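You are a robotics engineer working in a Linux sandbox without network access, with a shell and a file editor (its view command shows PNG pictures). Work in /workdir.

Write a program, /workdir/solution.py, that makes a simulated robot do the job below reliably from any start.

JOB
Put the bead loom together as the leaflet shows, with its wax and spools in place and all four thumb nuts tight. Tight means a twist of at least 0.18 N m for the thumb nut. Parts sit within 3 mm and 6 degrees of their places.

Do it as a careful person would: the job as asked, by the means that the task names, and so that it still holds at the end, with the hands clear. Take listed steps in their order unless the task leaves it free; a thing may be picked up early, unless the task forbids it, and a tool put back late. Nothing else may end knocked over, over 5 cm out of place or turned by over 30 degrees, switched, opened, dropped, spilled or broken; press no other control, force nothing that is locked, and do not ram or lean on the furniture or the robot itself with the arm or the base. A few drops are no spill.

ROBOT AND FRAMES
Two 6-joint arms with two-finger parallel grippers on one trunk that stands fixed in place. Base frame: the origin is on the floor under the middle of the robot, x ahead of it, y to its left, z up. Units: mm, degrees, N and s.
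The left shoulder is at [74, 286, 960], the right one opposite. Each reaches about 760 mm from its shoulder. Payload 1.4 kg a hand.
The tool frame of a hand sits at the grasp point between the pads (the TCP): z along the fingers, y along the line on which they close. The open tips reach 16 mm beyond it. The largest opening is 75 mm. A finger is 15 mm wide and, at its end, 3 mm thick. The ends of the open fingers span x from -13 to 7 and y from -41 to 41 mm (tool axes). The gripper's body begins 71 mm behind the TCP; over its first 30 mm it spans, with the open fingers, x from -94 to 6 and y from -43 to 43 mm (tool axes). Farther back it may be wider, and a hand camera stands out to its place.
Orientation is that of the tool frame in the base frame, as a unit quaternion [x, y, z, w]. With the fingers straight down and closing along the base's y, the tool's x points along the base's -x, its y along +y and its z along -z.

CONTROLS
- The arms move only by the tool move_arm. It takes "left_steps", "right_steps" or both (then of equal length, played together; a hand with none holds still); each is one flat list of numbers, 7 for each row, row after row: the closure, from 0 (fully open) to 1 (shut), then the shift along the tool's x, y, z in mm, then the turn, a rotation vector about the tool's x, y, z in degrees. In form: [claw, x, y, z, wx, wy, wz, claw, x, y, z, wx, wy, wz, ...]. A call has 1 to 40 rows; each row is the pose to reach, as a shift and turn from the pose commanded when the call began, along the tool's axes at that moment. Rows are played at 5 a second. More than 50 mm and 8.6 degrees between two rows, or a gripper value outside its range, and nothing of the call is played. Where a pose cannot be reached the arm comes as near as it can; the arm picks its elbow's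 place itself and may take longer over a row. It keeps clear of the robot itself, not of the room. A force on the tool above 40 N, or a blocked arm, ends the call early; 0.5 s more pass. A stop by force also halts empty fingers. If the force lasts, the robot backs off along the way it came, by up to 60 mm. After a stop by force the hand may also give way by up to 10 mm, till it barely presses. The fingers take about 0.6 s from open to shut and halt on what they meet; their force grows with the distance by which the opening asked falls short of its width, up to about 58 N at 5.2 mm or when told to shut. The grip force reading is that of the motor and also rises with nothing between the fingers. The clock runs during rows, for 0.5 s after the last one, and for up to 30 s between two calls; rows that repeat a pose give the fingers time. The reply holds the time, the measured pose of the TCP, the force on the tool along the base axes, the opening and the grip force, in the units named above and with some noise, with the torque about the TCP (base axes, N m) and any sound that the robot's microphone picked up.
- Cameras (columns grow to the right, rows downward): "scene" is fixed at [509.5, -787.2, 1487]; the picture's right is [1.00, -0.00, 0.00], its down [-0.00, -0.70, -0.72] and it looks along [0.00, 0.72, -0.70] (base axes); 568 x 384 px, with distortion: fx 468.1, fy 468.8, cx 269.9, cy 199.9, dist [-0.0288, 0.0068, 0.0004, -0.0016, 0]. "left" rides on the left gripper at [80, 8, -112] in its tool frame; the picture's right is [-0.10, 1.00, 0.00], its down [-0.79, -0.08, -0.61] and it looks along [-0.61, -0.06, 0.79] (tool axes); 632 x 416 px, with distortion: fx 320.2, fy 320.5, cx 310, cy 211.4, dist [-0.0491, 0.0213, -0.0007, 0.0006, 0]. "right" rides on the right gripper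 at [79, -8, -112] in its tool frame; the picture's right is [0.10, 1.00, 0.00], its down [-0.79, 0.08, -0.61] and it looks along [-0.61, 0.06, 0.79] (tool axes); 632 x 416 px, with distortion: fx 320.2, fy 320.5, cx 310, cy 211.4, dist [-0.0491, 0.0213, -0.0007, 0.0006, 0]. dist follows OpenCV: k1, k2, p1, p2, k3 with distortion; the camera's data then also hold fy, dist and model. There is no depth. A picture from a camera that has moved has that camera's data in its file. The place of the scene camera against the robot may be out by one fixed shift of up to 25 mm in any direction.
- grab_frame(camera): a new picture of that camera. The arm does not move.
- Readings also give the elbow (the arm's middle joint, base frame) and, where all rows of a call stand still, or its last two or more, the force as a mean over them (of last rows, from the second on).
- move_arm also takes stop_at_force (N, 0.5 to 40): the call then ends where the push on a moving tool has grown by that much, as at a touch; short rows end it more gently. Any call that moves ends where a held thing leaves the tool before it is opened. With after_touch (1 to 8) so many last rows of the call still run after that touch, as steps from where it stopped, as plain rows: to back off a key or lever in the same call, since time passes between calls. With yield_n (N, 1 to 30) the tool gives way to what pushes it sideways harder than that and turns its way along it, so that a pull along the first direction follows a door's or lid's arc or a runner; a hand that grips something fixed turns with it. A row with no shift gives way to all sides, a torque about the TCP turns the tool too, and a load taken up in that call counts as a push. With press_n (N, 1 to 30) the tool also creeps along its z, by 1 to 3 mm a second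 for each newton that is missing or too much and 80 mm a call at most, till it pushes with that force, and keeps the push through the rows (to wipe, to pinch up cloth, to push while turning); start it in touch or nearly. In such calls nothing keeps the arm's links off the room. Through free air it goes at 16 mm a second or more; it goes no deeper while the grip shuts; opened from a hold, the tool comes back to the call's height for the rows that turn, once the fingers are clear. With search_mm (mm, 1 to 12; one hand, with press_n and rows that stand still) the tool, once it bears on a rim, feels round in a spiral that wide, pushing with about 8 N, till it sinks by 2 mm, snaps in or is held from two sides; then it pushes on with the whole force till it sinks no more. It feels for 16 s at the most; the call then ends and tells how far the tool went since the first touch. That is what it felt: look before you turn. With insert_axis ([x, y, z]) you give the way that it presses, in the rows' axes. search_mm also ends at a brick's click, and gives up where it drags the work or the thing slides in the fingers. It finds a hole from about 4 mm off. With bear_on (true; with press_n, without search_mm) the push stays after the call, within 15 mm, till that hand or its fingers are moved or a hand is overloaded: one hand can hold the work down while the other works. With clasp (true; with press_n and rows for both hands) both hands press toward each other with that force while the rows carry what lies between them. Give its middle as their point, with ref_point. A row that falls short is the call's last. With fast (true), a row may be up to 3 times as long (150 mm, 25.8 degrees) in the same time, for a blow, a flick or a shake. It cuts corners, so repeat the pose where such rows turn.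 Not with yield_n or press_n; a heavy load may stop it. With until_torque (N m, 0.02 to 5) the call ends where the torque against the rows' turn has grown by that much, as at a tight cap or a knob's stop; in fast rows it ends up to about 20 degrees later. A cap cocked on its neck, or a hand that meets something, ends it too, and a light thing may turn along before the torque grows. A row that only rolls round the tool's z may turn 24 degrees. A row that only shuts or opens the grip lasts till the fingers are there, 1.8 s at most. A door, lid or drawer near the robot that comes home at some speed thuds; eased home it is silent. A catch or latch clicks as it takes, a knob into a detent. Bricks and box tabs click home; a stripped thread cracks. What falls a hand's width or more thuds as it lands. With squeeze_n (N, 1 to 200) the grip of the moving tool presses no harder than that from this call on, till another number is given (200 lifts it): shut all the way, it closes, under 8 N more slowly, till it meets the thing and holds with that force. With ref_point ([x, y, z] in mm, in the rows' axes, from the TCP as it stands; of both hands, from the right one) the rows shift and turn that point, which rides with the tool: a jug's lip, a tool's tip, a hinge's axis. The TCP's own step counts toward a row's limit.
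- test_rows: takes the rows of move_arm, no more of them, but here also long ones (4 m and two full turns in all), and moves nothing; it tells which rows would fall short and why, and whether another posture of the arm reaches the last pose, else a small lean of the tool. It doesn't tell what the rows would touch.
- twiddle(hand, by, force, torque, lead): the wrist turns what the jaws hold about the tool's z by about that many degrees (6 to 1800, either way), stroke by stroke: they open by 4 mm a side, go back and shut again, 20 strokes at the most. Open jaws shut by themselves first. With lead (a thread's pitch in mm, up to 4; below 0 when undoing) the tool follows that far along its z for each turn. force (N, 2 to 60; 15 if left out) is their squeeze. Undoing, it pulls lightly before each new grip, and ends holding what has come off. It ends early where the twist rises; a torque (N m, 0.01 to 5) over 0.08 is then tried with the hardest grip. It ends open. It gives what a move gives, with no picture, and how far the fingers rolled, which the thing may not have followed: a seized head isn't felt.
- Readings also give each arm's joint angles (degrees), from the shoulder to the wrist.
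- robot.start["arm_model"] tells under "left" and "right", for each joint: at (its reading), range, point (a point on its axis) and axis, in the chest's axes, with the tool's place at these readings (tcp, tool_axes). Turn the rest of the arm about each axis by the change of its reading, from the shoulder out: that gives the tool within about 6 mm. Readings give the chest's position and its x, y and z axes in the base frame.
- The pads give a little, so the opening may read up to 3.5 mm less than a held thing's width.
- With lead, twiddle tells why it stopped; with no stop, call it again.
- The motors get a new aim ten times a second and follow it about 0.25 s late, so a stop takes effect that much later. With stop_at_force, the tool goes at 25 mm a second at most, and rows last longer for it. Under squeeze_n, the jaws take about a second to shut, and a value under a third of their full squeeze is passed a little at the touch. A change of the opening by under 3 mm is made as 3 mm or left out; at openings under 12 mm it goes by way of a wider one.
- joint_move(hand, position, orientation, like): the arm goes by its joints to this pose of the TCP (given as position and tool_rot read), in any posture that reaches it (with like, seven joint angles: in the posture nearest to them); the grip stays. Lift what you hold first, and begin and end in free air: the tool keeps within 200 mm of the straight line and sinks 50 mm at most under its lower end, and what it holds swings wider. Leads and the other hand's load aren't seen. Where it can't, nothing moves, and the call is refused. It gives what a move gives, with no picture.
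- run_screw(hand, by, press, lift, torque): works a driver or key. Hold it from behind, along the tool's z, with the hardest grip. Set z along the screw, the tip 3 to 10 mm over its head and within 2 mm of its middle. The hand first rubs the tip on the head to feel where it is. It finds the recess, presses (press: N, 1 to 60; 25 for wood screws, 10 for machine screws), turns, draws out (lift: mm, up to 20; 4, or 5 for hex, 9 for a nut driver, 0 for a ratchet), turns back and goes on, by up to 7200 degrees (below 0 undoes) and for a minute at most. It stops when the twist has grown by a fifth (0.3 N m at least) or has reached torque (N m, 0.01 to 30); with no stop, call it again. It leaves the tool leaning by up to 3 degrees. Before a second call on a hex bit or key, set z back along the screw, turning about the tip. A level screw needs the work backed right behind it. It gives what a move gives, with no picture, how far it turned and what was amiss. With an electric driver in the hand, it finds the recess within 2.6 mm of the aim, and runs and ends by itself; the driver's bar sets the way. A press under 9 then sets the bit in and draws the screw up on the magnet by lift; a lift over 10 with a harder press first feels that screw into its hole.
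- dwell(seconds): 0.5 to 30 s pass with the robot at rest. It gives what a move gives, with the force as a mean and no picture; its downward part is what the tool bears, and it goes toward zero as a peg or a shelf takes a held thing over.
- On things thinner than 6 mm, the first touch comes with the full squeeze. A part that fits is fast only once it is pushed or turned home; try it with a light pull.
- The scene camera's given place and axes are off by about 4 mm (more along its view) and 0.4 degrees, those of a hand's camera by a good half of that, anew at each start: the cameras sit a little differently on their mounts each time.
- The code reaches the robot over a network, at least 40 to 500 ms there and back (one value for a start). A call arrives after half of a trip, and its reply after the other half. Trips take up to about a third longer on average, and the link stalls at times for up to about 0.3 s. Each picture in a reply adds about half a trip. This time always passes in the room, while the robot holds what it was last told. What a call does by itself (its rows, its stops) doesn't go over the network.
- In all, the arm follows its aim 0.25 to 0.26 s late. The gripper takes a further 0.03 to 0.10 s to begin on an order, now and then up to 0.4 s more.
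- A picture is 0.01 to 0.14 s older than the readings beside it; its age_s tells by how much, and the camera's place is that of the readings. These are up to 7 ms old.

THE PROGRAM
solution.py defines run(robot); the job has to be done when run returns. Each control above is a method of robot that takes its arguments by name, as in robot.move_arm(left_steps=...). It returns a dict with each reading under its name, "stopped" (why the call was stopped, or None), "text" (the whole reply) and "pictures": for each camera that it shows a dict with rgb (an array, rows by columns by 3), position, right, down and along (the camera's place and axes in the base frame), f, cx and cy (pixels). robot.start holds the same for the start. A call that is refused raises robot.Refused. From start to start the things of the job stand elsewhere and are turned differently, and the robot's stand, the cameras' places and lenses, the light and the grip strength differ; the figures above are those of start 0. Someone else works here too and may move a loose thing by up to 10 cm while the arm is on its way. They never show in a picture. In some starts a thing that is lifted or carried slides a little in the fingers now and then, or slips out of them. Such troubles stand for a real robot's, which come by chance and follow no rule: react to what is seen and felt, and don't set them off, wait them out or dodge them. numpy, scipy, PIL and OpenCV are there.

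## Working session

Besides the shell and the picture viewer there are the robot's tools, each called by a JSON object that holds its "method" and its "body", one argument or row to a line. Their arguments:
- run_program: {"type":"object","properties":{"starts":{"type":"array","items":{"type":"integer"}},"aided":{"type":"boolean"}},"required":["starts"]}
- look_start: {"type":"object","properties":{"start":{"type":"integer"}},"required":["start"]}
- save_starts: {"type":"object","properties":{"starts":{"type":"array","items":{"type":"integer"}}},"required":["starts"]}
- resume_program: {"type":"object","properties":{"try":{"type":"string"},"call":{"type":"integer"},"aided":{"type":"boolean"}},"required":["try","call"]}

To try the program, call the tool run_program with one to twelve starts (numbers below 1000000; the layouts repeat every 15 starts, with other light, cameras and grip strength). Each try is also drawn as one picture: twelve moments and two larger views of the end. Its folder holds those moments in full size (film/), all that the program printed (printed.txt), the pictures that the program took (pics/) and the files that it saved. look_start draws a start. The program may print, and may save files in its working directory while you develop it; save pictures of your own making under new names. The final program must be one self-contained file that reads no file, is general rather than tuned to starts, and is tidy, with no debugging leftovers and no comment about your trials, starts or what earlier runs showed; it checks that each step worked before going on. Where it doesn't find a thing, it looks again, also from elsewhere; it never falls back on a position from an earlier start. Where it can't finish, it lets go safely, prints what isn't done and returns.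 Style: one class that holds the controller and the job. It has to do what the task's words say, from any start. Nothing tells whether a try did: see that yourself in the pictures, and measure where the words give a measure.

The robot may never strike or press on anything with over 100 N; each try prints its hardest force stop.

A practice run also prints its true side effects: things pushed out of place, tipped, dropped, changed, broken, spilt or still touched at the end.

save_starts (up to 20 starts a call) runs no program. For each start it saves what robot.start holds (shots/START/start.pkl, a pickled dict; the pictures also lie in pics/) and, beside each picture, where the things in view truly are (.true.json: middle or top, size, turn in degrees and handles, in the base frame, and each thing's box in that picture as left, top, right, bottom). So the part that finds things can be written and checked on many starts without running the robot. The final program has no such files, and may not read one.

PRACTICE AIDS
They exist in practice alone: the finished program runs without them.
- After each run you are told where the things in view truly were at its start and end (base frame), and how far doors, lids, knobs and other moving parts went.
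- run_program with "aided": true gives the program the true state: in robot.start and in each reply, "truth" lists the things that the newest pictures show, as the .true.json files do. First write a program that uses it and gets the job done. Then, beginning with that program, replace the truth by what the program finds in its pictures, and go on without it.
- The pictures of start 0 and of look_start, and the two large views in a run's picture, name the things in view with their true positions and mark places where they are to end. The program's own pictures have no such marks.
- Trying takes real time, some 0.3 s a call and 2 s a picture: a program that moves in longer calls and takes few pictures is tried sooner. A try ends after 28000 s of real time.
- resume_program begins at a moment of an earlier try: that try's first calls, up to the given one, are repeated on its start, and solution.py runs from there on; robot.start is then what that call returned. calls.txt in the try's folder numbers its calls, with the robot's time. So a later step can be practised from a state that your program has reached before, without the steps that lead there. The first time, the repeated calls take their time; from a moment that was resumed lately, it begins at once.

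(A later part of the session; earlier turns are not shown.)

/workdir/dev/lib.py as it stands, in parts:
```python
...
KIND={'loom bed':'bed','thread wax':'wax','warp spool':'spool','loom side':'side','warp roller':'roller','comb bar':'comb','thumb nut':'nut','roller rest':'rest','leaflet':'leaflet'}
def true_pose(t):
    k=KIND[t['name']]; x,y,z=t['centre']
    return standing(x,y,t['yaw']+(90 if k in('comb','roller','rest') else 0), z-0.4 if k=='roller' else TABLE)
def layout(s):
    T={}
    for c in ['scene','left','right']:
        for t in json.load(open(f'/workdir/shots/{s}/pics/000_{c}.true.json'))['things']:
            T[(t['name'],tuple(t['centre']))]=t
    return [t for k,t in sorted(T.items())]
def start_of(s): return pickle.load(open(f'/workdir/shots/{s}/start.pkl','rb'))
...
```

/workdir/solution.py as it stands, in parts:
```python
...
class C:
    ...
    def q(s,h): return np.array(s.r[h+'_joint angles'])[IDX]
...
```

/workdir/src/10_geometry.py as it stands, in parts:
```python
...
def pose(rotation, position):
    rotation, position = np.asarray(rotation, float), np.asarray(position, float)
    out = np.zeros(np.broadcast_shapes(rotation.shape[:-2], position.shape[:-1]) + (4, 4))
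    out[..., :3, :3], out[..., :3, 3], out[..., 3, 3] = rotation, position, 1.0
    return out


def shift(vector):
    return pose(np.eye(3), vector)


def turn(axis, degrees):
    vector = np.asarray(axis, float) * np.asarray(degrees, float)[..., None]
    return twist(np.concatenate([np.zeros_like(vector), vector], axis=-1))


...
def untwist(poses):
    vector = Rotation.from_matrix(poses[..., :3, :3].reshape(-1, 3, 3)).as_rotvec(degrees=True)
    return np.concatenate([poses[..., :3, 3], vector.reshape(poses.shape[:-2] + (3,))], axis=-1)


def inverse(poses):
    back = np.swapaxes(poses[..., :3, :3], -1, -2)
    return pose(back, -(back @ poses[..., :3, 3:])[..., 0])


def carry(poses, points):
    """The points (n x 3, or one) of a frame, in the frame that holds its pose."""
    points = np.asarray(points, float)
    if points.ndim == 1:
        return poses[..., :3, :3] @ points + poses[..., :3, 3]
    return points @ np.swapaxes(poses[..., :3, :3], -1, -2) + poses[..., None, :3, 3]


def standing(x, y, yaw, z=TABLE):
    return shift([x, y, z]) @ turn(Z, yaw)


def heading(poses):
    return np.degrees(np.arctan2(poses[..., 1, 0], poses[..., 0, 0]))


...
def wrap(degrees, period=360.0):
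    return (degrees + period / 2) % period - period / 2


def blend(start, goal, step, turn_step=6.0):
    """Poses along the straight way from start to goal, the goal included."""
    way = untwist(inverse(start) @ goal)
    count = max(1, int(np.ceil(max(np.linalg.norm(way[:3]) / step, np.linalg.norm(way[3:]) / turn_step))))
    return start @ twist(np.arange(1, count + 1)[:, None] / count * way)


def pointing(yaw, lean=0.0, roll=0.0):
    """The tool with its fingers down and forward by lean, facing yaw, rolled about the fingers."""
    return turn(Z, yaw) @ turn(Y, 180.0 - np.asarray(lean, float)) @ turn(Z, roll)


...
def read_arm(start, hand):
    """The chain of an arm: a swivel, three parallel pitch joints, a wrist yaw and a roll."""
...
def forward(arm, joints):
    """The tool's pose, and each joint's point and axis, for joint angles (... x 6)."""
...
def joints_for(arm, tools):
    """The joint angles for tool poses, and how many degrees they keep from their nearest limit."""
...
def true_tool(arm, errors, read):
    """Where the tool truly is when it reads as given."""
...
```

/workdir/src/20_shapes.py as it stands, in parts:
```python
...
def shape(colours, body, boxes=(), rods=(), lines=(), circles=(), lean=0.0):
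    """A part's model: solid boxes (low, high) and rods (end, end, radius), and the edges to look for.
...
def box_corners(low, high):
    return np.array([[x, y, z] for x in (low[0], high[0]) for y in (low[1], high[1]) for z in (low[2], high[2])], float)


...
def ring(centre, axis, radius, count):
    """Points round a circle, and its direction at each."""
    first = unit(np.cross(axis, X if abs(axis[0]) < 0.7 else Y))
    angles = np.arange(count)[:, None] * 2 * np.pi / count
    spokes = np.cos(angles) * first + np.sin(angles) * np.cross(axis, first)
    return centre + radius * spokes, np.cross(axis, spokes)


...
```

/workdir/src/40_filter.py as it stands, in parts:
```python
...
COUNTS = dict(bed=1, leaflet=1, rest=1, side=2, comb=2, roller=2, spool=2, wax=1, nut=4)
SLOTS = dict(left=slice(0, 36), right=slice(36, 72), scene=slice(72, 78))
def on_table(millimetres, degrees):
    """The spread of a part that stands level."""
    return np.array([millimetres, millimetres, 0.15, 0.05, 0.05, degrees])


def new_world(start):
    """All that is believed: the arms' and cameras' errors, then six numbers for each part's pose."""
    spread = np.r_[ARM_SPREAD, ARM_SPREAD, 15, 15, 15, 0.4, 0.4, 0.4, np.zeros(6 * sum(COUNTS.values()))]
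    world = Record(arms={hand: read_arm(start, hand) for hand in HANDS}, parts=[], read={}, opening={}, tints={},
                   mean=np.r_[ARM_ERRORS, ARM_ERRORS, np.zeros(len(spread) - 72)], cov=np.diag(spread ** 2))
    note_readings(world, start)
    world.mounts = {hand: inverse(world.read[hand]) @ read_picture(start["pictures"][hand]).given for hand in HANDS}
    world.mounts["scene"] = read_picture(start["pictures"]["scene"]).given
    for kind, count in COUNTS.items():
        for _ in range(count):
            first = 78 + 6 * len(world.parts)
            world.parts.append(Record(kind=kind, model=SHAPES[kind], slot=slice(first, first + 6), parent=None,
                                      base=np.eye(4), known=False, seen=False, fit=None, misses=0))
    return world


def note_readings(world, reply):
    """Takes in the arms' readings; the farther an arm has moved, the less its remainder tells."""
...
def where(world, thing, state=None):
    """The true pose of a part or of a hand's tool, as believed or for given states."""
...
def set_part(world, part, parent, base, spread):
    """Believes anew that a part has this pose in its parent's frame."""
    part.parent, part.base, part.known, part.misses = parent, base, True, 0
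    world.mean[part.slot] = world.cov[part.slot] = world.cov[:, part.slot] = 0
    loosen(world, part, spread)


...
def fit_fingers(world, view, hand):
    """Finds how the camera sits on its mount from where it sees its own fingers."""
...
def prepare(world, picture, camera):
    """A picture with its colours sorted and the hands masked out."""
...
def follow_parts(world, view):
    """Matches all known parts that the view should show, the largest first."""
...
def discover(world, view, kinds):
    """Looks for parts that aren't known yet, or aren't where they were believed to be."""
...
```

```bash
cd /workdir && cat > src/50_planning.py <<'E'


# ------------------------------------------------------------------------------------- planning

CELL, MAP_CORNER, MAP_SHAPE = 2.0, np.array([-200.0, -1000.0]), (650, 1000)
MARGINS = (2.0, 4.0, 7.0, 14.0)
PLATFORM = box_corners([-100, -430, 0], [172, 430, 868])


def cells(points):
    index = np.round((points[..., :2] - MAP_CORNER) / CELL).astype(int)
    return np.clip(index[..., 0], 0, MAP_SHAPE[0] - 1), np.clip(index[..., 1], 0, MAP_SHAPE[1] - 1)


def height_maps(solids):
    """How high a point has to stay over each spot to keep each margin from the parts (kind, pose)."""
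    hulls = [PLATFORM]
    for kind, at in solids:
        if kind == "leaflet":
            slope = np.tan(np.radians(LEAFLET_SLOPE))
            hulls += [carry(at, box_corners([-215, y, 0], [215, 200, min((y + 3) * slope, 270)])) for y in range(0, 136, 4)]
        else:
            hulls += [carry(at, hull) for hull in SHAPES[kind].hulls]
    heights = np.zeros(MAP_SHAPE, np.float32)
    for hull in sorted(hulls, key=lambda hull: hull[:, 2].max()):
        outline = np.round((hull[:, 1::-1] - MAP_CORNER[::-1]) / CELL * 8).astype(np.int32)
        cv2.fillConvexPoly(heights, cv2.convexHull(outline), float(hull[:, 2].max()), shift=3)
    discs = [cv2.getStructuringElement(cv2.MORPH_ELLIPSE, (2 * int(margin / CELL) + 1,) * 2) for margin in MARGINS]
    return np.array([np.maximum(cv2.dilate(heights, disc) + 0.7 * margin, TABLE + 1) for disc, margin in zip(discs, MARGINS)])


def skin(low, high, spacing):
    """Points on the faces of a box."""
    axes = [np.linspace(a, b, 2 + int((b - a) / spacing)) for a, b in zip(low, high)]
    grid = np.stack(np.meshgrid(*axes), axis=-1).reshape(-1, 3)
    return grid[(np.isclose(grid, low) | np.isclose(grid, high)).any(axis=1)]


def hand_points(opening):
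    """Points all over the fingers, the gripper's body, the wrist and the camera, in the tool frame."""
    points = [skin([-94, -44, -101], [6, 44, -71], 9), skin([72, -20, -130], [94, 20, -106], 12),
              skin([-10, -6, -135], [72, 6, -120], 12)]
    points += [ring(np.array([-44.0, 0, z]), Z, 33, 16)[0] for z in range(-110, -240, -14)]
    for z in np.r_[16:-5:-4, -10:-72:-7]:
        back, thickness = (np.interp(-z, -FINGER[:, 0], FINGER[:, i]) for i in (1, 2))
        outline = skin([back, 0, -1], [FINGER_FRONT, thickness, 1], 7)
        outline = np.unique(outline * [1, 1, 0], axis=0) + [0, opening / 2, z]
        points += [outline, outline * [1, -1, 1]]
    return np.vstack(points)


def part_points(kind):
    corners = SHAPES[kind].corners
    return skin(corners.min(axis=0), corners.max(axis=0), 7)


def room(maps, poses, points):
    """For each pose, how many of the margins all the points keep."""
    kept = []
    for some in np.array_split(poses, 1 + len(poses) // 300):
        placed = carry(some, points)
        rows, columns = cells(placed)
        kept.append(sum((placed[..., 2] > layer[rows, columns]).all(axis=-1).astype(int) for layer in maps))
    return np.concatenate(kept)


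def reading_for(world, hand, goals, rounds=3):
    """What the arm has to read for its tool to be truly at the goals."""
    reads = goals
    for _ in range(rounds):
        reads = reads @ inverse(true_tool(world.arms[hand], world.mean[SLOTS[hand]], reads)) @ goals
    return reads


def effort(world, hand, maps, tools, points, lift):
    """How hard it is to come down by lift to each tool pose: infinite if out of reach or in the way of things."""
    arm, flat = world.arms[hand], tools.reshape(-1, 4, 4)
    costs = np.full(len(flat), np.inf)
    near = np.flatnonzero(joints_for(arm, flat)[1] > -25)
    if len(near):
        reads = reading_for(world, hand, flat[near], 1)
        slack = np.minimum(joints_for(arm, reads)[1], joints_for(arm, shift(lift * Z) @ reads)[1])
        near, slack = near[slack > 2], slack[slack > 2]
        if len(near):
            costs[near] = np.array([np.inf, 4, 1.2, 0.3, 0])[room(maps, flat[near], points)] + 8 / slack
    return costs.reshape(tools.shape[:-2])


def grips_for(kind):
    """The ways to hold a part (tool poses in its frame) with their costs, and its width between the pads."""
    width, top, depths, offsets = {
        "wax": (32.0, 20.0, (11.5,), (0,)), "spool": (27.0, 39.3, (20.0,), (0,)), "nut": (26.0, NUT_HEIGHT, (12.0,), (0,)),
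        "side": (18.3, SIDE_HEIGHT, (24.0,), (0, -20, 20, -40, 40)), "comb": (22.0, COMB_HEIGHT, (8.8,), (0, -14, 14, -28, 28)),
        "roller": (26.0, 13.0, (22.0,), (0, -10, 10, -20, 20))}[kind]
    poses, costs = [], []
    for lean in (-20, -10, 0, 8, 14, 20, 26, 32, 38, 44, 50, 55):
        tool = pointing(0, lean)
        for depth in depths:
            for offset in offsets:
                sunk = -carry(tool, [[FINGER_FRONT - 0.5, 0, 16], [-7, 0, 16]])[:, 2].min()
                pad = carry(tool, [-3, 0, 16 - min(depth / 2, 8)])
                poses.append(shift([offset - pad[0], 0, top - depth + sunk]) @ tool)
                costs.append((lean / 35) ** 2 + (offset / 30) ** 2)
    return Record(poses=np.array(poses), costs=np.array(costs), width=width)


def same_as(kind):
    """The turns that leave a part looking the same."""
    if SHAPES[kind].round:
        return turn(Z, np.arange(0, 360, 12.0))
    flips = turn(Z, [0.0, 180.0])
    return (flips[:, None] @ turn(X, np.arange(-40, 41, 10.0))).reshape(-1, 4, 4) if kind == "roller" else flips


def seats(kind):
    """Where parts of this kind belong, in the bed's frame."""
    both, sides_top = (-1, 1), BED_TOP + SIDE_HEIGHT
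    return {"wax": [standing(0, 0, 0, BED_TOP)], "spool": [standing(i * PEG_X, 0, 0, BED_TOP) for i in both],
            "side": [standing(0, j * STUD_Y, 0, BED_TOP) for j in both],
            "roller": [standing(i * NOTCH_X, 0, 90, BED_TOP + NOTCH_FLOOR + AXLE_RADIUS) for i in both],
            "comb": [standing(i * STUD_X, 0, 90, sides_top) for i in both],
            "nut": [standing(i * STUD_X, j * STUD_Y, 0, sides_top + COMB_HEIGHT) for i in both for j in both]}[kind]


# How far above its seat a part first meets what guides it there.
ENTRY = dict(wax=RING_TOP - BED_TOP, spool=PEG_TOP - BED_TOP, side=STUD_TOP - BED_TOP,
             roller=SIDE_HEIGHT - NOTCH_FLOOR + 8, comb=STUD_TOP - BED_TOP - SIDE_HEIGHT,
             nut=STUD_TOP - BED_TOP - SIDE_HEIGHT - COMB_HEIGHT)
E
cat > dev/p1.py <<'E'
from lib import *
LEAF={}
def true_world(s):
    st=start_of(s); w=new_world(st)
    v=prepare(w,st['pictures']['scene'],'scene'); discover(w,v,['leaflet']); leaf=w.parts[1]; L=where(w,leaf) if leaf.known else None
    w=new_world(st); used=set()
    for t in layout(s):
        k=KIND[t['name']]
        if k=='leaflet': continue
        p=[p for p in w.parts if p.kind==k and not p.known][0]; set_part(w,p,None,true_pose(t),on_table(1,1))
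    if L is not None: set_part(w,w.parts[1],None,L,on_table(1,1))
    return w
if __name__=='__main__':
  for s in range(15):
    w=true_world(s); bed=w.parts[0].base; t0=time.time(); print('L',s,'bed',bed[:2,3],heading(bed).round(),'leaf',w.parts[1].known)
    for kind in ['wax','spool','side','roller','comb','nut']:
        maps=height_maps([(p.kind,where(w,p)) for p in w.parts if p.known]); G=grips_for(kind); S=same_as(kind)
        parts=[p for p in w.parts if p.kind==kind and p.known]
        SP=S; pen=np.zeros(len(S))
        if kind=='side':
            ks=np.array([0,8,-8,16,-16,24,-24.]); SP=(S[:,None]@shift(30*Z)@turn(X,ks)@shift(-30*Z)).reshape(-1,4,4); pen=np.tile((ks/12)**2,2)
        pick={(i,h):(effort(w,h,maps,where(w,p)@SP[:,None]@G.poses,hand_points(G.width+16),25)+pen[:,None]).min(0) for i,p in enumerate(parts) for h in HANDS}
        put={(j,h):effort(w,h,maps,bed@seat@S[:,None]@G.poses,hand_points(G.width+7),ENTRY[kind]+8).min(0) for j,seat in enumerate(seats(kind)) for h in HANDS}
        f=lambda x:'  - ' if not np.isfinite(x) else '%4.1f'%x
        print('   %-6s'%kind,'pick',' '.join(f((pick[i,'left']+G.costs).min())+'/'+f((pick[i,'right']+G.costs).min()) for i in range(len(parts))),' put',' '.join(f((put[j,'left']+G.costs).min())+'/'+f((put[j,'right']+G.costs).min()) for j in range(len(seats(kind)))),
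              ' direct',' | '.join(' '.join(f(min((pick[i,h]+put[j,h]+G.costs).min() for h in HANDS)) for j in range(len(seats(kind)))) for i in range(len(parts))))
        for p,seat in zip(parts,seats(kind)): set_part(w,p,w.parts[0],seat,on_table(1,1))
E
cd dev; time python3 p1.py
```

```text
L 0 bed [443. -31.] -47.0 leaf True
   wax    pick   - / 0.7  put  0.8/ 0.6  direct  1.4
   spool  pick   - / 1.2   - / 1.4  put  0.7/ 0.6  1.3/ 0.7  direct  1.7  1.7 |  1.9  1.9
   side   pick  0.8/11.2  0.8/  -   put  0.7/ 0.3  0.8/ 7.9  direct  1.3  1.4 |  1.3  1.4
   roller pick  1.5/ 4.8  1.0/ 1.2  put  0.3/ 0.5  1.0/ 0.6  direct  1.8  6.9 |  1.5  3.1
   comb   pick   - /  -    - /  -   put  0.6/ 0.8   - / 0.9  direct   -    -  |   -    - 
   nut    pick  0.5/ 0.8  0.7/ 0.5  2.7/ 0.5   - / 4.6  put  1.5/ 1.5  1.5/ 1.9  2.7/ 1.6  3.0/ 2.1  direct  2.0  2.0  2.2  2.6 |  2.0  2.2  2.0  2.6 |  2.0  2.4  2.1  2.6 |  6.0  6.0  6.0  6.0
L 1 bed [460. 240.] -90.0 leaf True
   wax    pick  1.2/ 1.6  put  0.5/ 2.9  direct  1.7
   spool  pick  0.5/ 0.7  1.0/ 0.5  put  0.5/  -   0.6/ 2.3  direct  1.0  1.0 |  1.6  1.6
   side   pick  9.2/ 6.3  6.8/  -   put  0.3/ 3.2  0.4/  -   direct  7.0 10.2 |  7.0  7.2
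   roller pick  1.5/  -   1.5/  -   put  0.3/  -   0.4/ 0.4  direct  1.8  1.9 |  1.7  1.8
   comb   pick  0.7/ 0.7   - / 1.5  put  0.6/  -   0.6/ 3.9  direct  1.3  1.3 |   -   5.4
   nut    pick  0.5/ 2.1  0.5/ 0.5  0.5/  -   0.5/ 1.6  put  1.4/  -   1.6/  -   1.5/ 2.5  1.7/ 3.4  direct  1.9  2.1  1.9  2.2 |  2.0  2.1  2.0  2.2 |  1.9  2.1  1.9  2.2 |  1.9  2.1  1.9  2.2
L 2 bed [453. -17.] -41.0 leaf True
   wax    pick   - / 1.7  put  0.8/ 0.7  direct  2.2
   spool  pick   - / 0.9   - / 2.1  put  0.7/ 0.7  1.3/ 0.8  direct  1.5  1.6 |  2.6  2.6
   side   pick  1.9/  -   3.3/  -   put  0.7/ 0.4  0.8/ 8.3  direct  2.2  2.2 |  3.5  3.5
   roller pick  0.6/ 2.7  0.5/ 1.1  put  0.3/ 0.5  1.0/ 0.6  direct  0.9  2.4 |  0.8  1.4
   comb   pick   - / 2.5   - /  -   put  0.6/ 0.8   - / 1.0  direct  2.9  3.0 |   -    - 
   nut    pick  0.6/ 2.9  4.7/ 0.6   - / 0.8   - / 1.4  put  1.5/ 1.5  1.5/ 2.0  2.8/ 1.7  3.1/ 2.3  direct  2.1  2.1  3.2  3.5 |  2.2  2.5  2.3  2.8 |  2.3  2.6  2.4  2.8 |  2.8  2.9  2.8  3.1
L 3 bed [462.  23.] 132.0 leaf True
   wax    pick   - / 0.6  put  0.7/ 0.9  direct  1.5
   spool  pick  0.8/ 0.5   - / 2.9  put  1.1/ 0.9  0.6/ 1.0  direct  1.4  1.4 |  3.4  3.4
   side   pick  1.5/  -   4.2/  -   put  0.7/  -   0.6/ 0.5  direct  2.1  2.0 |  4.7  4.7
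   roller pick  1.6/  -   0.6/ 4.3  put  0.8/ 0.7  0.2/ 0.7  direct   -   2.9 |  5.4  0.8
   comb   pick   - / 1.3   - / 1.8  put   - / 1.1  0.6/ 1.0  direct  1.9  1.9 |  2.4  2.3
   nut    pick  0.6/ 0.5  0.5/ 0.5  0.6/ 0.5  0.7/ 0.5  put  2.7/ 2.5  2.3/ 1.7  1.5/ 2.4  1.5/ 1.7  direct  3.0  2.2  2.1  2.0 |  2.9  2.2  2.0  2.0 |  2.9  2.2  2.0  2.0 |  2.9  2.2  2.2  2.1
L 4 bed [404.  -9.] 128.0 leaf True
   wax    pick   - / 0.9  put  0.6/ 0.6  direct  1.5
   spool  pick   - / 0.6   - / 1.3  put  0.9/ 0.6  0.6/ 0.6  direct  1.2  1.2 |  1.8  1.8
   side   pick  0.5/  -   3.6/  -   put  0.5/ 1.5  0.5/ 0.3  direct  1.0  1.0 |  4.7  4.2
   roller pick  0.6/  -   0.6/ 1.9  put  0.8/ 0.5  0.2/ 0.5  direct  5.7  1.2 |  1.8  1.0
   comb   pick   - / 3.0   - /  -   put   - / 0.7  0.5/ 0.8  direct  3.8  3.8 |   -    - 
   nut    pick  0.6/ 0.5  2.0/ 0.5  0.7/ 1.8   - / 2.0  put  2.4/ 1.9  2.2/ 1.5  1.5/ 1.9  1.4/ 1.5  direct  2.4  2.0  2.0  2.0 |  2.3  2.0  2.4  2.0 |  2.9  2.7  2.1  2.1 |  3.4  3.3  3.4  3.3
L 5 bed [ 470. -133.] -102.0 leaf True
   wax    pick   - / 1.4  put  1.7/ 0.6  direct  1.9
   spool  pick   - / 0.5   - / 1.1  put  1.4/ 0.7  2.1/ 0.6  direct  1.2  1.0 |  1.6  1.6
   side   pick  5.6/ 7.5   - / 2.8  put  1.8/ 0.3   - / 0.7  direct  6.2  8.1 |  3.0  3.1
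   roller pick  0.7/ 3.3  0.7/ 2.0  put  0.5/ 0.6  3.1/ 0.2  direct  1.0  3.9 |  1.1  2.2
   comb   pick   - / 0.7   - / 0.7  put  1.4/ 0.9  3.4/ 0.6  direct  2.3  1.3 |  1.7  1.2
   nut    pick  0.5/ 0.5  2.6/ 0.5  0.8/ 0.5   - / 0.5  put  1.9/ 1.6  2.8/ 2.1  2.9/ 1.4  4.3/ 1.6  direct  2.1  2.5  1.9  2.1 |  2.1  2.6  1.9  2.1 |  2.1  2.5  1.9  2.1 |  2.1  2.5  1.9  2.1
L 6 bed [465. 147.] 90.0 leaf True
   wax    pick  0.5/ 1.1  put  0.6/ 1.7  direct  1.0
   spool  pick  0.5/ 0.5  2.2/ 0.5  put  0.6/ 1.4  0.6/ 2.4  direct  1.2  1.1 |  1.9  2.6
   side   pick 11.7/ 6.9  4.8/  -   put  0.6/ 4.0  0.3/ 1.7  direct  8.0  7.4 |  5.2  5.0
   roller pick  1.1/  -   1.1/  -   put  0.6/ 0.3  0.3/ 6.1  direct  1.9  1.6 |  2.0  1.7
   comb   pick   - / 0.6   - / 0.9  put  0.8/ 1.5  0.6/  -   direct  2.0   -  |  2.1   - 
   nut    pick  0.5/ 0.5  0.5/ 2.0  0.6/ 0.5  3.0/ 0.5  put  1.9/ 2.6  1.5/ 1.9  1.7/ 5.8  1.4/ 3.3  direct  2.4  2.0  2.2  2.0 |  2.5  2.0  2.2  1.9 |  2.4  2.1  2.2  2.0 |  3.0  2.4  4.3  3.8
L 7 bed [454.  33.] 100.0 leaf True
   wax    pick  1.7/ 0.5  put  0.7/ 0.9  direct  1.4
   spool  pick  1.9/ 0.5  0.8/ 0.5  put  1.0/ 0.8  0.6/ 1.2  direct  1.2  1.7 |  1.2  1.4
   side   pick  7.5/ 3.8  6.6/  -   put  1.0/ 2.5  0.4/ 0.6  direct  4.8  4.0 |  7.6  7.0
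   roller pick  1.4/  -   1.4/  -   put  0.7/ 0.3  0.2/ 0.9  direct  2.1  1.6 |  2.1  1.6
   comb   pick   - / 1.0   - / 1.5  put  1.4/ 0.8  0.6/ 1.6  direct  1.7  2.2 |  2.0  2.4
   nut    pick  0.5/ 0.6  2.3/ 0.5  0.7/  -    - / 2.1  put  2.4/ 2.0  1.8/ 1.6  1.7/ 2.8  1.5/ 2.0  direct  2.6  2.2  2.1  1.9 |  2.5  2.0  3.3  2.4 |  2.9  2.4  2.3  2.1 |  3.6  3.5  3.8  3.6
L 8 bed [460. 140.] -90.0 leaf True
   wax    pick  0.8/ 0.5  put  0.6/ 1.6  direct  1.3
   spool  pick  0.7/ 0.5  2.9/ 0.5  put  0.6/ 2.3  0.6/ 1.3  direct  1.3  1.4 |  2.8  1.8
   side   pick  8.5/  -   7.1/  -   put  0.3/ 1.5  0.6/ 3.7  direct  9.4  9.5 |  7.4  7.7
   roller pick  0.7/  -   0.7/  -   put  0.3/ 8.0  0.6/ 0.3  direct  0.9  1.0 |  0.9  1.0
   comb   pick  3.4/ 1.1  2.7/ 1.7  put  0.6/  -   0.8/ 1.4  direct  3.9  2.8 |  3.1  2.8
   nut    pick  0.5/ 0.5  0.7/ 0.6  0.6/ 1.3  0.7/  -   put  1.4/ 3.2  1.6/ 4.3  1.5/ 1.8  1.9/ 2.5  direct  2.0  2.2  2.0  2.4 |  2.2  2.3  2.2  2.4 |  2.2  2.3  2.2  2.4 |  2.1  2.3  2.2  2.5
L 9 bed [397. 186.] -93.0 leaf True
   wax    pick  0.7/ 0.5  put  0.5/ 1.6  direct  1.2
   spool  pick  0.5/ 1.1  0.7/ 0.7  put  0.5/ 2.3  0.5/ 1.3  direct  1.0  1.0 |  1.2  1.2
   side   pick  1.4/  -   2.9/ 7.0  put  0.2/ 1.4  0.3/ 2.5  direct  1.7  1.7 |  3.2  3.2
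   roller pick  1.4/  -   1.4/  -   put  0.2/ 5.8  0.4/ 0.3  direct  1.6  1.8 |  1.6  1.8
   comb   pick   - / 0.8   - / 0.7  put  0.5/  -   0.6/ 1.4  direct   -   1.9 |   -   1.9
   nut    pick  0.5/ 0.7  0.5/ 0.5  0.7/ 0.5  1.0/ 4.6  put  1.4/ 3.4  1.5/ 4.4  1.4/ 1.8  1.5/ 2.3  direct  1.9  2.0  1.9  2.0 |  1.9  2.0  2.0  2.1 |  2.1  2.1  2.1  2.2 |  2.4  2.4  2.4  2.5
L 10 bed [423.  48.] -46.0 leaf True
   wax    pick  3.2/ 0.5  put  0.6/ 0.8  direct  1.3
   spool  pick  2.2/ 0.6   - / 0.7  put  0.5/ 0.8  0.8/ 0.8  direct  1.4  1.4 |  1.5  1.5
   side   pick  0.5/11.3  2.2/  -   put  0.4/ 0.4  0.5/  -   direct  0.9  0.9 |  2.4  2.4
   roller pick  1.7/  -   0.6/ 2.0  put  0.2/ 0.7  0.7/ 0.7  direct  5.7   -  |  1.5  3.4
   comb   pick   - / 2.0   - /  -   put  0.5/ 1.0  2.2/ 1.0  direct  2.7  2.7 |   -    - 
   nut    pick  0.5/ 0.5  0.6/ 0.5  0.7/ 0.8   - / 1.1  put  1.4/ 1.6  1.4/ 2.3  1.9/ 1.6  2.2/ 2.3  direct  1.9  2.0  2.1  2.6 |  2.1  2.1  2.1  2.7 |  2.1  2.2  2.3  2.8 |  2.6  2.9  2.6  2.9
L 11 bed [410. -10.] -90.0 leaf False
   wax    pick  0.5/ 0.5  put  0.6/ 0.6  direct  1.1
   spool  pick  1.5/ 0.5  5.3/ 0.5  put  0.3/ 0.7  0.8/ 0.6  direct  1.3  1.1 |  1.2  1.0
   side   pick   - / 0.7  1.2/  -   put  0.4/ 0.3  0.9/ 0.8  direct  1.0  1.7 |  1.5  1.8
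   roller pick  1.4/  -   1.4/ 6.7  put  0.2/ 0.6  0.7/ 0.2  direct  1.6  2.1 |  1.6  2.1
   comb   pick   - / 0.5   - /  -   put  0.6/ 1.1  1.3/ 0.6  direct  1.6  1.1 |   -    - 
   nut    pick  1.0/ 0.5  0.8/ 0.5  1.8/ 0.5  4.1/ 0.5  put  1.4/ 1.6  1.6/ 2.2  1.8/ 1.4  2.3/ 1.6  direct  2.2  2.5  2.0  2.2 |  2.1  2.3  1.9  2.1 |  2.1  2.7  1.9  2.1 |  2.1  2.6  1.9  2.1
L 12 bed [452.  73.] -91.0 leaf True
   wax    pick  0.5/ 0.6  put  0.6/ 1.1  direct  1.1
   spool  pick  1.9/ 0.5  1.5/ 0.5  put  0.6/ 1.5  0.7/ 0.9  direct  2.1  1.3 |  2.0  1.4
   side   pick  9.4/ 2.9  6.3/  -   put  0.3/ 0.8  0.9/ 2.1  direct  3.1  3.4 |  6.7  7.2
   roller pick  0.6/  -   0.6/  -   put  0.3/ 1.3  0.6/ 0.3  direct  0.8  1.1 |  0.8  1.1
   comb   pick   - / 0.7  3.7/ 0.6  put  0.6/ 2.9  1.0/ 0.9  direct  4.4  2.3 |  3.4  1.6
   nut    pick  0.8/ 0.5  0.5/ 1.0  2.5/ 0.5  1.0/  -   put  1.5/ 2.4  1.7/ 3.3  1.6/ 1.6  2.1/ 2.0  direct  2.2  2.4  2.1  2.5 |  1.9  2.2  2.1  2.6 |  2.9  3.8  2.1  2.5 |  2.4  2.5  2.5  2.9
L 13 bed [ 360. -210.] -90.0 leaf True
   wax    pick   - / 0.5  put  1.6/ 0.5  direct  0.9
   spool  pick   - / 0.5   - / 0.5  put  1.3/ 0.5  2.3/ 0.5  direct  1.0  1.0 |  1.0  1.0
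   side   pick   - / 1.0  2.2/ 1.7  put  1.4/ 0.2  2.4/ 0.3  direct  1.2  1.2 |  2.0  2.1
   roller pick  1.4/ 1.5  1.4/ 1.7  put  0.3/ 0.3   - / 0.2  direct  1.7  1.9 |  1.6  1.9
   comb   pick   - / 1.2   - / 0.9  put  1.4/ 0.5   - / 0.5  direct  1.7  1.7 |  1.4  1.4
   nut    pick   - / 0.6   - /  -   1.2/ 0.6  0.8/ 0.7  put  1.8/ 1.4  2.3/ 1.5  3.4/ 1.4  4.5/ 1.4  direct  2.0  2.2  2.0  2.2 |   -    -    -    -  |  2.0  2.1  2.0  2.0 |  2.1  2.1  2.1  2.1
L 14 bed [455.  70.] -81.0 leaf False
   wax    pick   - / 0.8  put  0.6/ 1.1  direct  1.7
   spool  pick   - / 0.5  2.6/ 0.5  put  0.6/ 1.4  0.8/ 0.9  direct  1.9  1.4 |  1.9  1.4
   side   pick   - / 5.0   - /  -   put  0.3/ 0.8  0.8/ 3.3  direct  5.5  6.2 |   -    - 
   roller pick  0.6/  -   0.6/  -   put  0.2/ 1.2  0.6/ 0.3  direct  0.8  1.1 |  0.8  1.1
   comb   pick  6.0/ 0.6   - / 0.8  put  0.6/ 2.4  1.1/ 1.0  direct  3.5  1.5 |  3.1  1.6
   nut    pick  0.6/ 0.5  0.5/ 0.7  1.2/ 0.5  2.7/ 3.6  put  1.4/ 2.2  1.6/ 3.2  1.6/ 1.6  2.2/ 2.2  direct  2.0  2.2  2.1  2.7 |  1.9  2.1  2.1  2.7 |  2.6  2.6  2.1  2.7 |  4.0  4.0  4.0  4.1
real	0m18.889s
user	0m19.890s
sys	0m0.501s
```

```bash
cd /workdir/dev && python3 - <<'E'
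from lib import *
for run in ('004_start13','003_start6'):
  L=pickle.load(open(f'/workdir/runs/{run}/log.pkl','rb')); st=L[0][1]
  for h in HANDS:
    A=read_arm(st,h); prev=None; R=[]
    for t,r in L:
        if t!='move' or r.get('hand')!=h or 'cmd' not in r: continue
        qc=joints_for(A,pose(r['cmd'][1],r['cmd'][0]))[0]; qm=joints_for(A,pose(Rotation.from_quat(r[h+'_tool_rot']).as_matrix(),r[h+'_position']))[0]
        if prev is not None: R.append(np.r_[qc-prev,qc-qm,qm-np.array(r[h+'_joint angles'])[[0,1,3,4,5,6]]])
        prev=qc
    R=np.array(R)
    if len(R)<5: continue
    print(run,h,len(R),'ik-vs-read',R[:,12:].mean(0),R[:,12:].std(0))
    for j in range(6):
        up=R[R[:,j]>1.5,6+j]; dn=R[R[:,j]<-1.5,6+j]
        print('  j',j,'up %.2f±%.2f (%d)  down %.2f±%.2f (%d)'%(up.mean(),up.std(),len(up),dn.mean(),dn.std(),len(dn)))
E
grep -E "^[xy] " ../runs/004_start13/printed.txt | cut -c1-140 | head -34
```

```text
004_start13 left 25 ik-vs-read [ 0.01 -0.02  0.04 -0.01  0.02  0.01] [0.04 0.05 0.07 0.07 0.06 0.06]
  j 0 up 0.09±0.07 (5)  down -0.37±0.16 (3)
  j 1 up 0.32±0.12 (13)  down -0.26±0.12 (11)
  j 2 up 0.29±0.13 (13)  down -0.24±0.08 (9)
  j 3 up 0.10±0.08 (9)  down -0.43±0.16 (12)
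  j 4 up 0.00±0.07 (2)  down -0.45±0.22 (3)
  j 5 up 0.21±0.10 (4)  down -0.34±0.14 (4)
004_start13 right 129 ik-vs-read [ 0.02  0.    0.03 -0.05 -0.01  0.01] [0.07 0.06 0.08 0.08 0.06 0.07]
  j 0 up 1.27±4.11 (15)  down -2.63±7.01 (18)
  j 1 up 4.88±14.59 (32)  down -1.56±4.92 (25)
  j 2 up 0.91±3.34 (30)  down -2.35±8.37 (36)
  j 3 up 0.62±2.13 (33)  down -2.39±6.02 (29)
  j 4 up 0.57±1.21 (17)  down -3.40±6.47 (17)
  j 5 up 0.11±0.20 (21)  down -23.92±37.07 (15)
x 0 [401.1, -399.2, 902.4] [1.1 0.8 2.4] [-0.1 -0.3  0.1] [-1.3, 1.1, -0.1]
x 0.5 [401.1, -399.2, 902.4] [0.6 0.8 2.4] [-0.1 -0.3  0.1] [-1.7, 0.9, -0.5]
x 0.5 [401.1, -399.3, 902.2] [0.1 0.7 2.2] [-0.1 -0.3  0.1] [-2.0, 1.1, -0.4]
x 0.5 [401.1, -399.3, 902.2] [-0.4  0.7  2.2] [-0.1 -0.3  0.1] [-2.0, 0.3, -0.5]
x 1 [403.1, -399.2, 902.8] [0.6 0.8 2.8] [-0.1 -0.3  0.2] [-7.7, 2.1, -1.9]
x 1 [403.0, -399.7, 903.0] [-0.5  0.3  3. ] [-0.1 -0.5  0.1] [-2.5, 1.2, -0.4]
x 1 [405.2, -398.8, 902.2] [0.7 1.2 2.2] [-0.1 -0.3  0.2] [-10.3, 2.1, -2.7]
x 2 [406.7, -400.9, 902.7] [ 0.2 -0.9  2.7] [ 0.  -0.3 -0. ] [-11.4, 2.2, -3.1]
x 2 [408.8, -400.5, 902.6] [ 0.3 -0.5  2.6] [-0.1 -0.3 -0. ] [-2.4, 1.0, -0.2]
x -1 [408.8, -399.7, 902.8] [1.3 0.3 2.8] [-0.1 -0.3  0.1] [4.9, -1.7, 0.2]
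x -1 [408.3, -400.3, 902.4] [ 1.8 -0.3  2.4] [ 0.  -0.3 -0. ] [1.7, -0.4, 0.6]
x -1 [406.8, -399.9, 901.2] [1.3 0.1 1.2] [ 0.  0. -0.] [1.8, -0.4, -0.4]
x -1 [405.2, -399.7, 900.4] [0.7 0.3 0.4] [ 0.1  0.2 -0. ] [2.1, -0.4, -0.2]
x -2 [402.8, -399.4, 900.9] [0.3 0.6 0.9] [ 0.1  0.5 -0.1] [3.2, -0.1, -0.2]
x -2 [400.7, -399.6, 900.2] [0.2 0.4 0.2] [ 0.1  0.5 -0.1] [7.0, -0.1, 0.5]
x -2 [398.3, -399.5, 900.7] [-0.2  0.5  0.7] [ 0.1  0.3 -0.2] [9.3, -1.5, 0.8]
y 0 [398.2, -399.3, 900.4] [-0.3  0.7  0.4] [ 0.1  0.3 -0.2] [2.1, 0.1, 1.0]
y 0.5 [398.5, -398.7, 900.4] [0.  0.8 0.4] [ 0.1  0.3 -0.1] [0.8, -0.3, 0.0]
y 0.5 [398.5, -398.8, 900.5] [0.  0.2 0.5] [ 0.1  0.3 -0.1] [3.1, -0.9, 0.1]
y 0.5 [398.5, -398.8, 900.5] [ 0.  -0.3  0.5] [ 0.1  0.3 -0.1] [2.5, -0.6, -0.1]
y 1 [398.5, -397.8, 900.3] [ 0.  -0.3  0.3] [ 0.1  0.3 -0. ] [5.9, -2.2, 1.5]
y 1 [398.0, -397.2, 900.4] [-0.5 -0.7  0.4] [ 0.1  0.5 -0.1] [-1.2, -0.4, 0.1]
y 1 [398.0, -397.4, 900.8] [-0.5 -1.9  0.8] [ 0.1  0.3 -0.3] [9.2, -1.8, 0.6]
y 2 [397.6, -394.8, 900.2] [-0.9 -1.3  0.2] [ 0.1  0.5 -0.1] [4.0, -1.7, 0.7]
y 2 [398.4, -392.2, 900.2] [-0.1 -0.7  0.2] [ 0.1  0.5 -0.1] [2.5, -1.4, 0.8]
y -1 [398.3, -392.7, 900.2] [-0.2 -0.2  0.2] [ 0.1  0.5 -0.1] [2.2, -0.7, 0.1]
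y -1 [397.9, -393.4, 900.3] [-0.6  0.1  0.3] [ 0.1  0.5 -0.2] [-1.4, 0.2, -0.5]
y -1 [397.8, -393.6, 900.4] [-0.7  0.9  0.4] [ 0.1  0.5 -0.2] [1.2, 0.4, -0.1]
y -1 [397.9, -394.1, 900.1] [-0.6  1.4  0.1] [ 0.1  0.5 -0.2] [1.2, 0.0, -1.4]
y -2 [397.6, -396.2, 900.7] [-0.9  1.3  0.7] [ 0.1  0.5 -0.2] [-2.9, 2.1, -3.5]
y -2 [398.8, -398.8, 901.1] [0.3 0.7 1.1] [ 0.1  0.1 -0.2] [-4.3, 2.5, -0.5]
y -2 [398.5, -400.2, 901.7] [0.  1.3 1.7] [ 0.   0.  -0.3] [-1.7, 1.5, -1.1]
```

```bash
cd /workdir && sed -i 's/^MARGINS = .*/MARGINS = (2.0, 4.0, 7.0, 14.0, 30.0)/; s/np.array(\[np.inf, 4, 1.2, 0.3, 0\])/np.array([np.inf, 4, 1.2, 0.3, 0, 0])/' src/50_planning.py && cat >> src/50_planning.py <<'E'


def joint_path(arm, corners, step, turn_step):
    """Tool poses along straight lines in joint space, no farther apart than the steps."""
    path = []
    for first, last in zip(corners, corners[1:]):
        fine = forward(arm, np.linspace(first, last, 9))[0]
        ways = untwist(inverse(fine[:-1]) @ fine[1:])
        count = 8 * max(np.linalg.norm(ways[:, :3], axis=1).max() / step, np.linalg.norm(ways[:, 3:], axis=1).max() / turn_step)
        path.append(forward(arm, np.linspace(first, last, 2 + int(count))[1:])[0])
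    return np.concatenate(path)


def route(world, hand, maps, points, start, goal):
    """The corners (joint angles) of a short and clear way between two poses as the arm reads them, or None."""
    arm, draws = world.arms[hand], np.random.default_rng(0)
    first, last = joints_for(arm, np.array([start, goal]))[0]
    ups = [np.array([0, -raised, 0, 0, 0, 0]) for raised in (0.0, 8.0, 18.0, 32.0)]
    ways = [[first, first + up, last + down, last] for up in ups for down in ups]
    for _ in range(40):
        tuck = draws.normal([0, -20, 15, 0, 0, 0], [4, 12, 20, 15, 10, 10])
        ways.append([first, first + ups[1], first + tuck, last + tuck, last + ups[1], last])
    best, lowest = None, np.inf
    for number, corners in enumerate(ways):
        corners = [corner for corner, before in zip(corners, [None] + corners) if before is None or np.abs(corner - before).max() > 1e-6]
        if len(corners) < 2:
            return [first, last]
        if number >= len(ups) ** 2 and lowest < 60:
            break
        inner = np.array(corners[1:-1]).reshape(-1, 6)
        if ((inner < arm.limits[:, 0] + 2) | (inner > arm.limits[:, 1] - 2)).any():
            continue
        path = joint_path(arm, corners, 12.0, 4.0)
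        if len(path) * 0.15 < lowest:
            kept = room(maps, true_tool(arm, world.mean[SLOTS[hand]], path), points)
            cost = len(path) * 0.15 + np.array([np.inf, 40, 12, 4, 1, 0])[kept].sum()
            if cost < lowest:
                best, lowest = corners, cost
    return best
E
cat > src/60_motion.py <<'E'


# ---------------------------------------------------------------------------------------- robot

class Setback(Exception):
    """A step didn't go as planned; it may be tried again."""


class LoomBuilder:
    """Holds the controller and the job."""

    def __init__(self, robot):
        self.robot, self.reply = robot, robot.start
        self.world = new_world(robot.start)
        self.aims = dict(self.world.read)
        self.openings = dict.fromkeys(HANDS, FULL_OPENING)
        self.bed, self.leaflet, self.rest = self.world.parts[:3]

    # ------------------------------------------------------------------------------------ moving

    def play(self, hand, aims, openings=None, **options):
        """Moves through poses as the arm reads them; tells whether it came through without a stop."""
        aims = np.array(aims).reshape(-1, 4, 4)
        openings = np.broadcast_to(self.openings[hand] if openings is None else openings, len(aims))
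        while len(aims):
            rows = np.c_[1 - openings / FULL_OPENING, untwist(inverse(self.aims[hand]) @ aims)][:40]
            count = np.argmax(np.append(np.linalg.norm(rows[:, 4:], axis=1) > 165, True))
            self.reply = self.robot.move_arm(**{hand + "_steps": rows[:count].ravel().tolist()}, **options)
            note_readings(self.world, self.reply)
            self.aims[hand], self.openings[hand] = aims[count - 1], openings[count - 1]
            if self.reply["stopped"] or "out of reach" in self.reply["text"]:
                self.aims[hand] = self.world.read[hand]
                return False
            aims, openings = aims[count:], openings[count:]
        return True

    def solids(self, but=()):
        """The known parts that stand still, as (kind, pose)."""
        return [(part.kind, where(self.world, part)) for part in self.world.parts
                if part.known and part.parent not in HANDS and not any(part is other for other in but)]

    def held(self, hand):
        return next((part for part in self.world.parts if part.known and part.parent == hand), None)

    def travel(self, hand, goal, opening=None):
        """Takes the tool through free air to a true pose."""
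        world, load = self.world, self.held(hand)
        opening = self.openings[hand] if opening is None else opening
        points = hand_points(max(opening, world.opening[hand]))
        if load:
            points = np.vstack([points, carry(inverse(where(world, hand)) @ where(world, load), part_points(load.kind))])
        corners = route(world, hand, height_maps(self.solids()), points, self.aims[hand], reading_for(world, hand, goal))
        if corners is None:
            raise Setback("there is no clear way for the hand")
        legs = [joint_path(world.arms[hand], leg, 42.0, 8.0) for leg in zip(corners, corners[1:])]
        if not self.play(hand, np.concatenate([np.concatenate([leg, leg[-1:]]) for leg in legs])[:-1], opening):
            raise Setback("the arm was stopped on its way")

    def slide(self, hand, goal, step=12.0, **options):
        """Takes the tool straight to a true pose."""
        return self.play(hand, blend(self.aims[hand], reading_for(self.world, hand, goal), step), **options)

    def stance(self, hand, swivel, radius, height, lean):
        """A pose over the table, swivelled outwards from straight ahead by so many degrees."""
        yaw = swivel if hand == "left" else -swivel
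        return shift(self.world.arms[hand].base * [1, 1, 0]) @ turn(Z, yaw) @ shift([radius, 0, height]) @ pointing(0, lean)

    def park(self, hand):
        goal = self.stance(hand, 45, 250, 1000, 0)
        if np.linalg.norm(goal[:3, 3] - where(self.world, hand)[:3, 3]) > 40:
            self.travel(hand, goal)

    # ------------------------------------------------------------------------------------ seeing

    def look(self, camera, kinds=(), picture=None):
        """Takes a picture, follows the known parts in it and looks for parts of the given kinds."""
        picture = picture or self.robot.grab_frame(camera=camera)["pictures"][camera]
        view = prepare(self.world, picture, camera)
        if camera in self.world.unmounted and not self.held(camera) and fit_fingers(self.world, view, camera):
            self.world.unmounted.remove(camera)
        follow_parts(self.world, view)
        discover(self.world, view, kinds)
        return view
E
python3 - <<'E'
s=open('/workdir/src/40_filter.py').read()
s=s.replace("read={}, opening={}, tints={},","read={}, opening={}, tints={},\n                   unmounted=list(HANDS),")
open('/workdir/src/40_filter.py','w').write(s)
E
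cat > dev/wrap.py <<'E'


import pickle, time, traceback
np.set_printoptions(linewidth=200, suppress=True, precision=2)
KIND={'loom bed':'bed','thread wax':'wax','warp spool':'spool','loom side':'side','warp roller':'roller','comb bar':'comb','thumb nut':'nut','roller rest':'rest','leaflet':'leaflet'}
class Spy:
    def __init__(s, robot):
        s.robot=robot; s.start=robot.start; s.Refused=robot.Refused; s.log=[('start',{},robot.start)]; s.truth=robot.start.get('truth'); s.clock=0
    def __getattr__(s, name):
        f=getattr(s.robot,name)
        def call(**k):
            r=f(**k); s.log.append((name,k,r)); s.truth=r.get('truth') or s.truth; s.clock=r.get('clock',s.clock)
            n=note(r)
            if name!='grab_frame' and (n or r.get('stopped')): print(f'      [{len(s.log)-1}] {name}',r.get('stopped'),n)
            return r
        return call
    def things(s,kind): return [(t['centre'],t['yaw'],t['tilt']) for t in s.truth or [] if KIND.get(t['name'])==kind]
def note(r):
    return [l for l in r['text'].split('\n') if l.strip() and not l.startswith(('left_','right_','chest','clock')) and 'joints allow' not in l]
def run(robot):
    spy=Spy(robot)
    try: main(spy)
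    except Exception: traceback.print_exc(file=__import__('sys').stdout)
    finally: pickle.dump(spy.log,open('log.pkl','wb'))
E
cat > dev/build.sh <<'E'
#!/bin/bash
# build.sh probe.py : sources + spy + probe -> solution.py
cd /workdir; cat src/*.py dev/wrap.py "$@" > solution.py; python3 -m py_compile solution.py && echo built
E
chmod +x dev/build.sh
cat > dev/e3.py <<'E'
def survey(b):
    for c in ('scene','left','right'): b.look(c,[k for k in COUNTS if k!='roller' and (c!='scene' or not SHAPES[k].round)],b.robot.start['pictures'][c])
    for h,o in (('right','left'),('left','right')):
        b.park(o)
        for sw in ((-40,0,35) if h=='right' else (10,-35)):
            b.travel(h,b.stance(h,sw,290,1000,-4),8.0); b.look(h,[k for k in COUNTS if k!='roller'])
    print([(p.kind,where(b.world,p)[:2,3].round(1)) for p in b.world.parts if p.known])
def main(robot):
    b=LoomBuilder(robot); w=b.world; survey(b); b.park('left'); h='right'; A=w.arms[h]
    b.travel(h,b.stance(h,10,380,900,10),40.)
    Q=lambda T:joints_for(A,T)[0]; F=lambda q:forward(A,q)[0]
    q0=Q(b.aims[h]); 
    b.play(h,[F(q0-1)]); 
    for k in list(np.arange(-.9,.31,.15))+list(np.arange(.2,-.9,-.15)):
        b.play(h,[F(q0+k)]); print('step %.2f'%k,Q(w.read[h])-q0,np.array(b.reply[h+'_joint angles'])[[0,1,3,4,5,6]]-q0)
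    for i in range(3): b.play(h,[F(q0+k)]*5); print('wait',Q(w.read[h])-q0)
    rs=np.random.default_rng(0)
    sg=np.array([1,1,-1,1,1,1.])
    for mode in ['ff','int','d.5','d.7','dcont']:
        E=[]
        for i in range(7):
            T=b.stance(h,rs.uniform(0,20),rs.uniform(350,420),rs.uniform(880,900),rs.uniform(0,25)); q=Q(T); b.play(h,joint_path(A,[Q(b.aims[h]),q],40,8)); e=[untwist(inverse(T)@w.read[h])]
            c=q.copy()
            for it in range(2):
                d=q-Q(w.read[h])
                if mode=='ff': b.play(h,[F(q+.27*np.sign(d)*(np.abs(d)>.06))]*2+[F(q)])
                if mode=='int': c=c+d; b.play(h,[F(c)])
                if mode in('d.5','d.7'):
                    if it: c=c+d
                    b.play(h,[F(c+float(mode[1:])*a*sg) for a in (1,-.9,.8,-.7,.6,-.5,.4,-.3,0)])
                if mode=='dcont':
                    T2=shift(-12*Z*(it+1))@T; P=blend(b.aims[h],T2,1.5); b.play(h,[F(Q(p)+.45*(-1)**n*sg*min(1,(len(P)-n)/3)) for n,p in enumerate(P)]+[T2]); e.append(untwist(inverse(T2)@w.read[h])); continue
                e.append(untwist(inverse(T)@w.read[h]))
            E.append(e)
        E=np.array(E); print(mode); print(np.sqrt((E**2).mean(0)),'\n mean',E.mean(0)[1:].ravel())
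    # platform limits
    b.travel(h,b.stance(h,0,300,900,0))
    for y,roll,lean in [(-280,0,0),(-280,90,0),(-280,90,-15),(-280,0,-20),(-100,0,0),(-100,-90,0),(-100,90,0),(-480,0,0)]:
        P=np.array([shift([x,y,765])@pointing(0,lean,roll) for x in range(330,130,-5)])
        r=robot.robot.test_rows(right_steps=np.c_[np.zeros(len(P)),untwist(inverse(b.aims[h])@P)].ravel().tolist())
        print(y,roll,lean,'slack0 at',[int(p[0,3]) for p,s in zip(P,joints_for(A,P)[1]) if s<0][:1],r['text'][:420].replace('\n',' / '))
E
dev/build.sh dev/e3.py
```

```text
built
```

{"method": "run_program", "body": {
  "starts": [13],
  "aided": true
}}

```text
start 13: the program ran to its end; ended at 11 s after 2 calls; force stops 0; side effects: none; picture: runs/006_start13/film.png
truly, at the start (base frame, mm): loom bed middle [360.0, -210.0, 784.0], turned -90.0 degrees; thread wax middle [258.0, -476.0, 750.0], turned 11.0 degrees; warp spool middle [385.0, -558.0, 760.0], turned -30.0 degrees; loom side middle [537.0, -26.0, 763.0], turned 91.0 degrees; warp roller middle [298.0, 121.0, 763.0], turned -100.0 degrees; comb bar middle [397.0, -448.0, 749.0], turned 64.0 degrees; warp spool middle [255.0, -571.0, 760.0], turned 71.0 degrees; loom side middle [520.0, -321.0, 763.0], turned -94.0 degrees; warp roller middle [287.0, 62.0, 763.0], turned -100.0 degrees; comb bar middle [485.0, -563.0, 749.0], turned 177.0 degrees; thumb nut middle [241.0, -224.0, 748.0], turned -4.0 degrees; thumb nut middle [209.0, -410.0, 748.0], turned 148.0 degrees; thumb nut middle [217.0, -278.0, 748.0], turned 119.0 degrees; thumb nut middle [241.0, -148.0, 748.0], turned -104.0 degrees; roller rest middle [293.0, 92.0, 753.0], turned -100.0 degrees
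truly, at the end (base frame, mm): loom bed middle [360.0, -210.0, 784.0], turned -90.0 degrees; thread wax middle [258.0, -476.0, 750.0], turned 11.0 degrees; warp spool middle [385.0, -558.0, 760.0], turned -30.0 degrees; loom side middle [537.0, -26.0, 763.0], turned 91.0 degrees; warp roller middle [298.0, 121.0, 763.0], turned -100.0 degrees; comb bar middle [397.0, -448.0, 749.0], turned 64.0 degrees; warp spool middle [255.0, -571.0, 760.0], turned 71.0 degrees; loom side middle [520.0, -321.0, 763.0], turned -94.0 degrees; warp roller middle [287.0, 62.0, 763.0], turned -100.0 degrees; comb bar middle [485.0, -563.0, 749.0], turned 177.0 degrees; thumb nut middle [241.0, -224.0, 748.0], turned -4.0 degrees; thumb nut middle [209.0, -410.0, 748.0], turned 148.0 degrees; thumb nut middle [217.0, -278.0, 748.0], turned 119.0 degrees; thumb nut middle [241.0, -148.0, 748.0], turned -104.0 degrees; roller rest middle [293.0, 92.0, 753.0], turned -100.0 degrees; leaflet middle [721.0, -183.0, 873.0], turned -85.0 degrees
      [2] move_arm None ['right hand out of reach, approached as far as the arm can: row 6 (row 6: joint 4 at its end (1 is at the shoulder); short by 30.0 mm and 5.0 degrees)']
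Traceback (most recent call last):
  File "solution.py", line 1077, in run
    try: main(spy)
         ~~~~^^^^^
  File "solution.py", line 1088, in main
    b=LoomBuilder(robot); w=b.world; survey(b); b.park('left'); h='right'; A=w.arms[h]
                                     ~~~~~~^^^
  File "solution.py", line 1085, in survey
    b.travel(h,b.stance(h,sw,290,1000,-4),8.0); b.look(h,[k for k in COUNTS if k!='roller'])
    ~~~~~~~~^^^^^^^^^^^^^^^^^^^^^^^^^^^^^^^^^^
  File "solution.py", line 1029, in travel
    raise Setback("the arm was stopped on its way")
<run_path>.Setback: the arm was stopped on its way
```

```bash
cd /workdir && python3 - <<'E'
s=open('src/60_motion.py').read()
a=s.index("    def stance("); b=s.index("    def park(")
s=s[:a]+'''    def stance(self, hand, swivel, radius, height, lean):
        """A pose over the table, swivelled outwards from straight ahead; it leans more if the wrist needs that."""
        arm, yaw = self.world.arms[hand], swivel if hand == "left" else -swivel
        tools = standing(*arm.base[:2], yaw, height) @ shift(radius * X) @ pointing(0, lean + np.arange(0, 60, 2.0))
        return tools[np.argmax(joints_for(arm, reading_for(self.world, hand, tools))[1] > 3)]

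'''+s[b:]
open('src/60_motion.py','w').write(s)
E
sed -i 's/b.stance(h,sw,290,1000,-4)/b.stance(h,sw,290,975,-4)/' dev/e3.py; dev/build.sh dev/e3.py
```

```text
built
```

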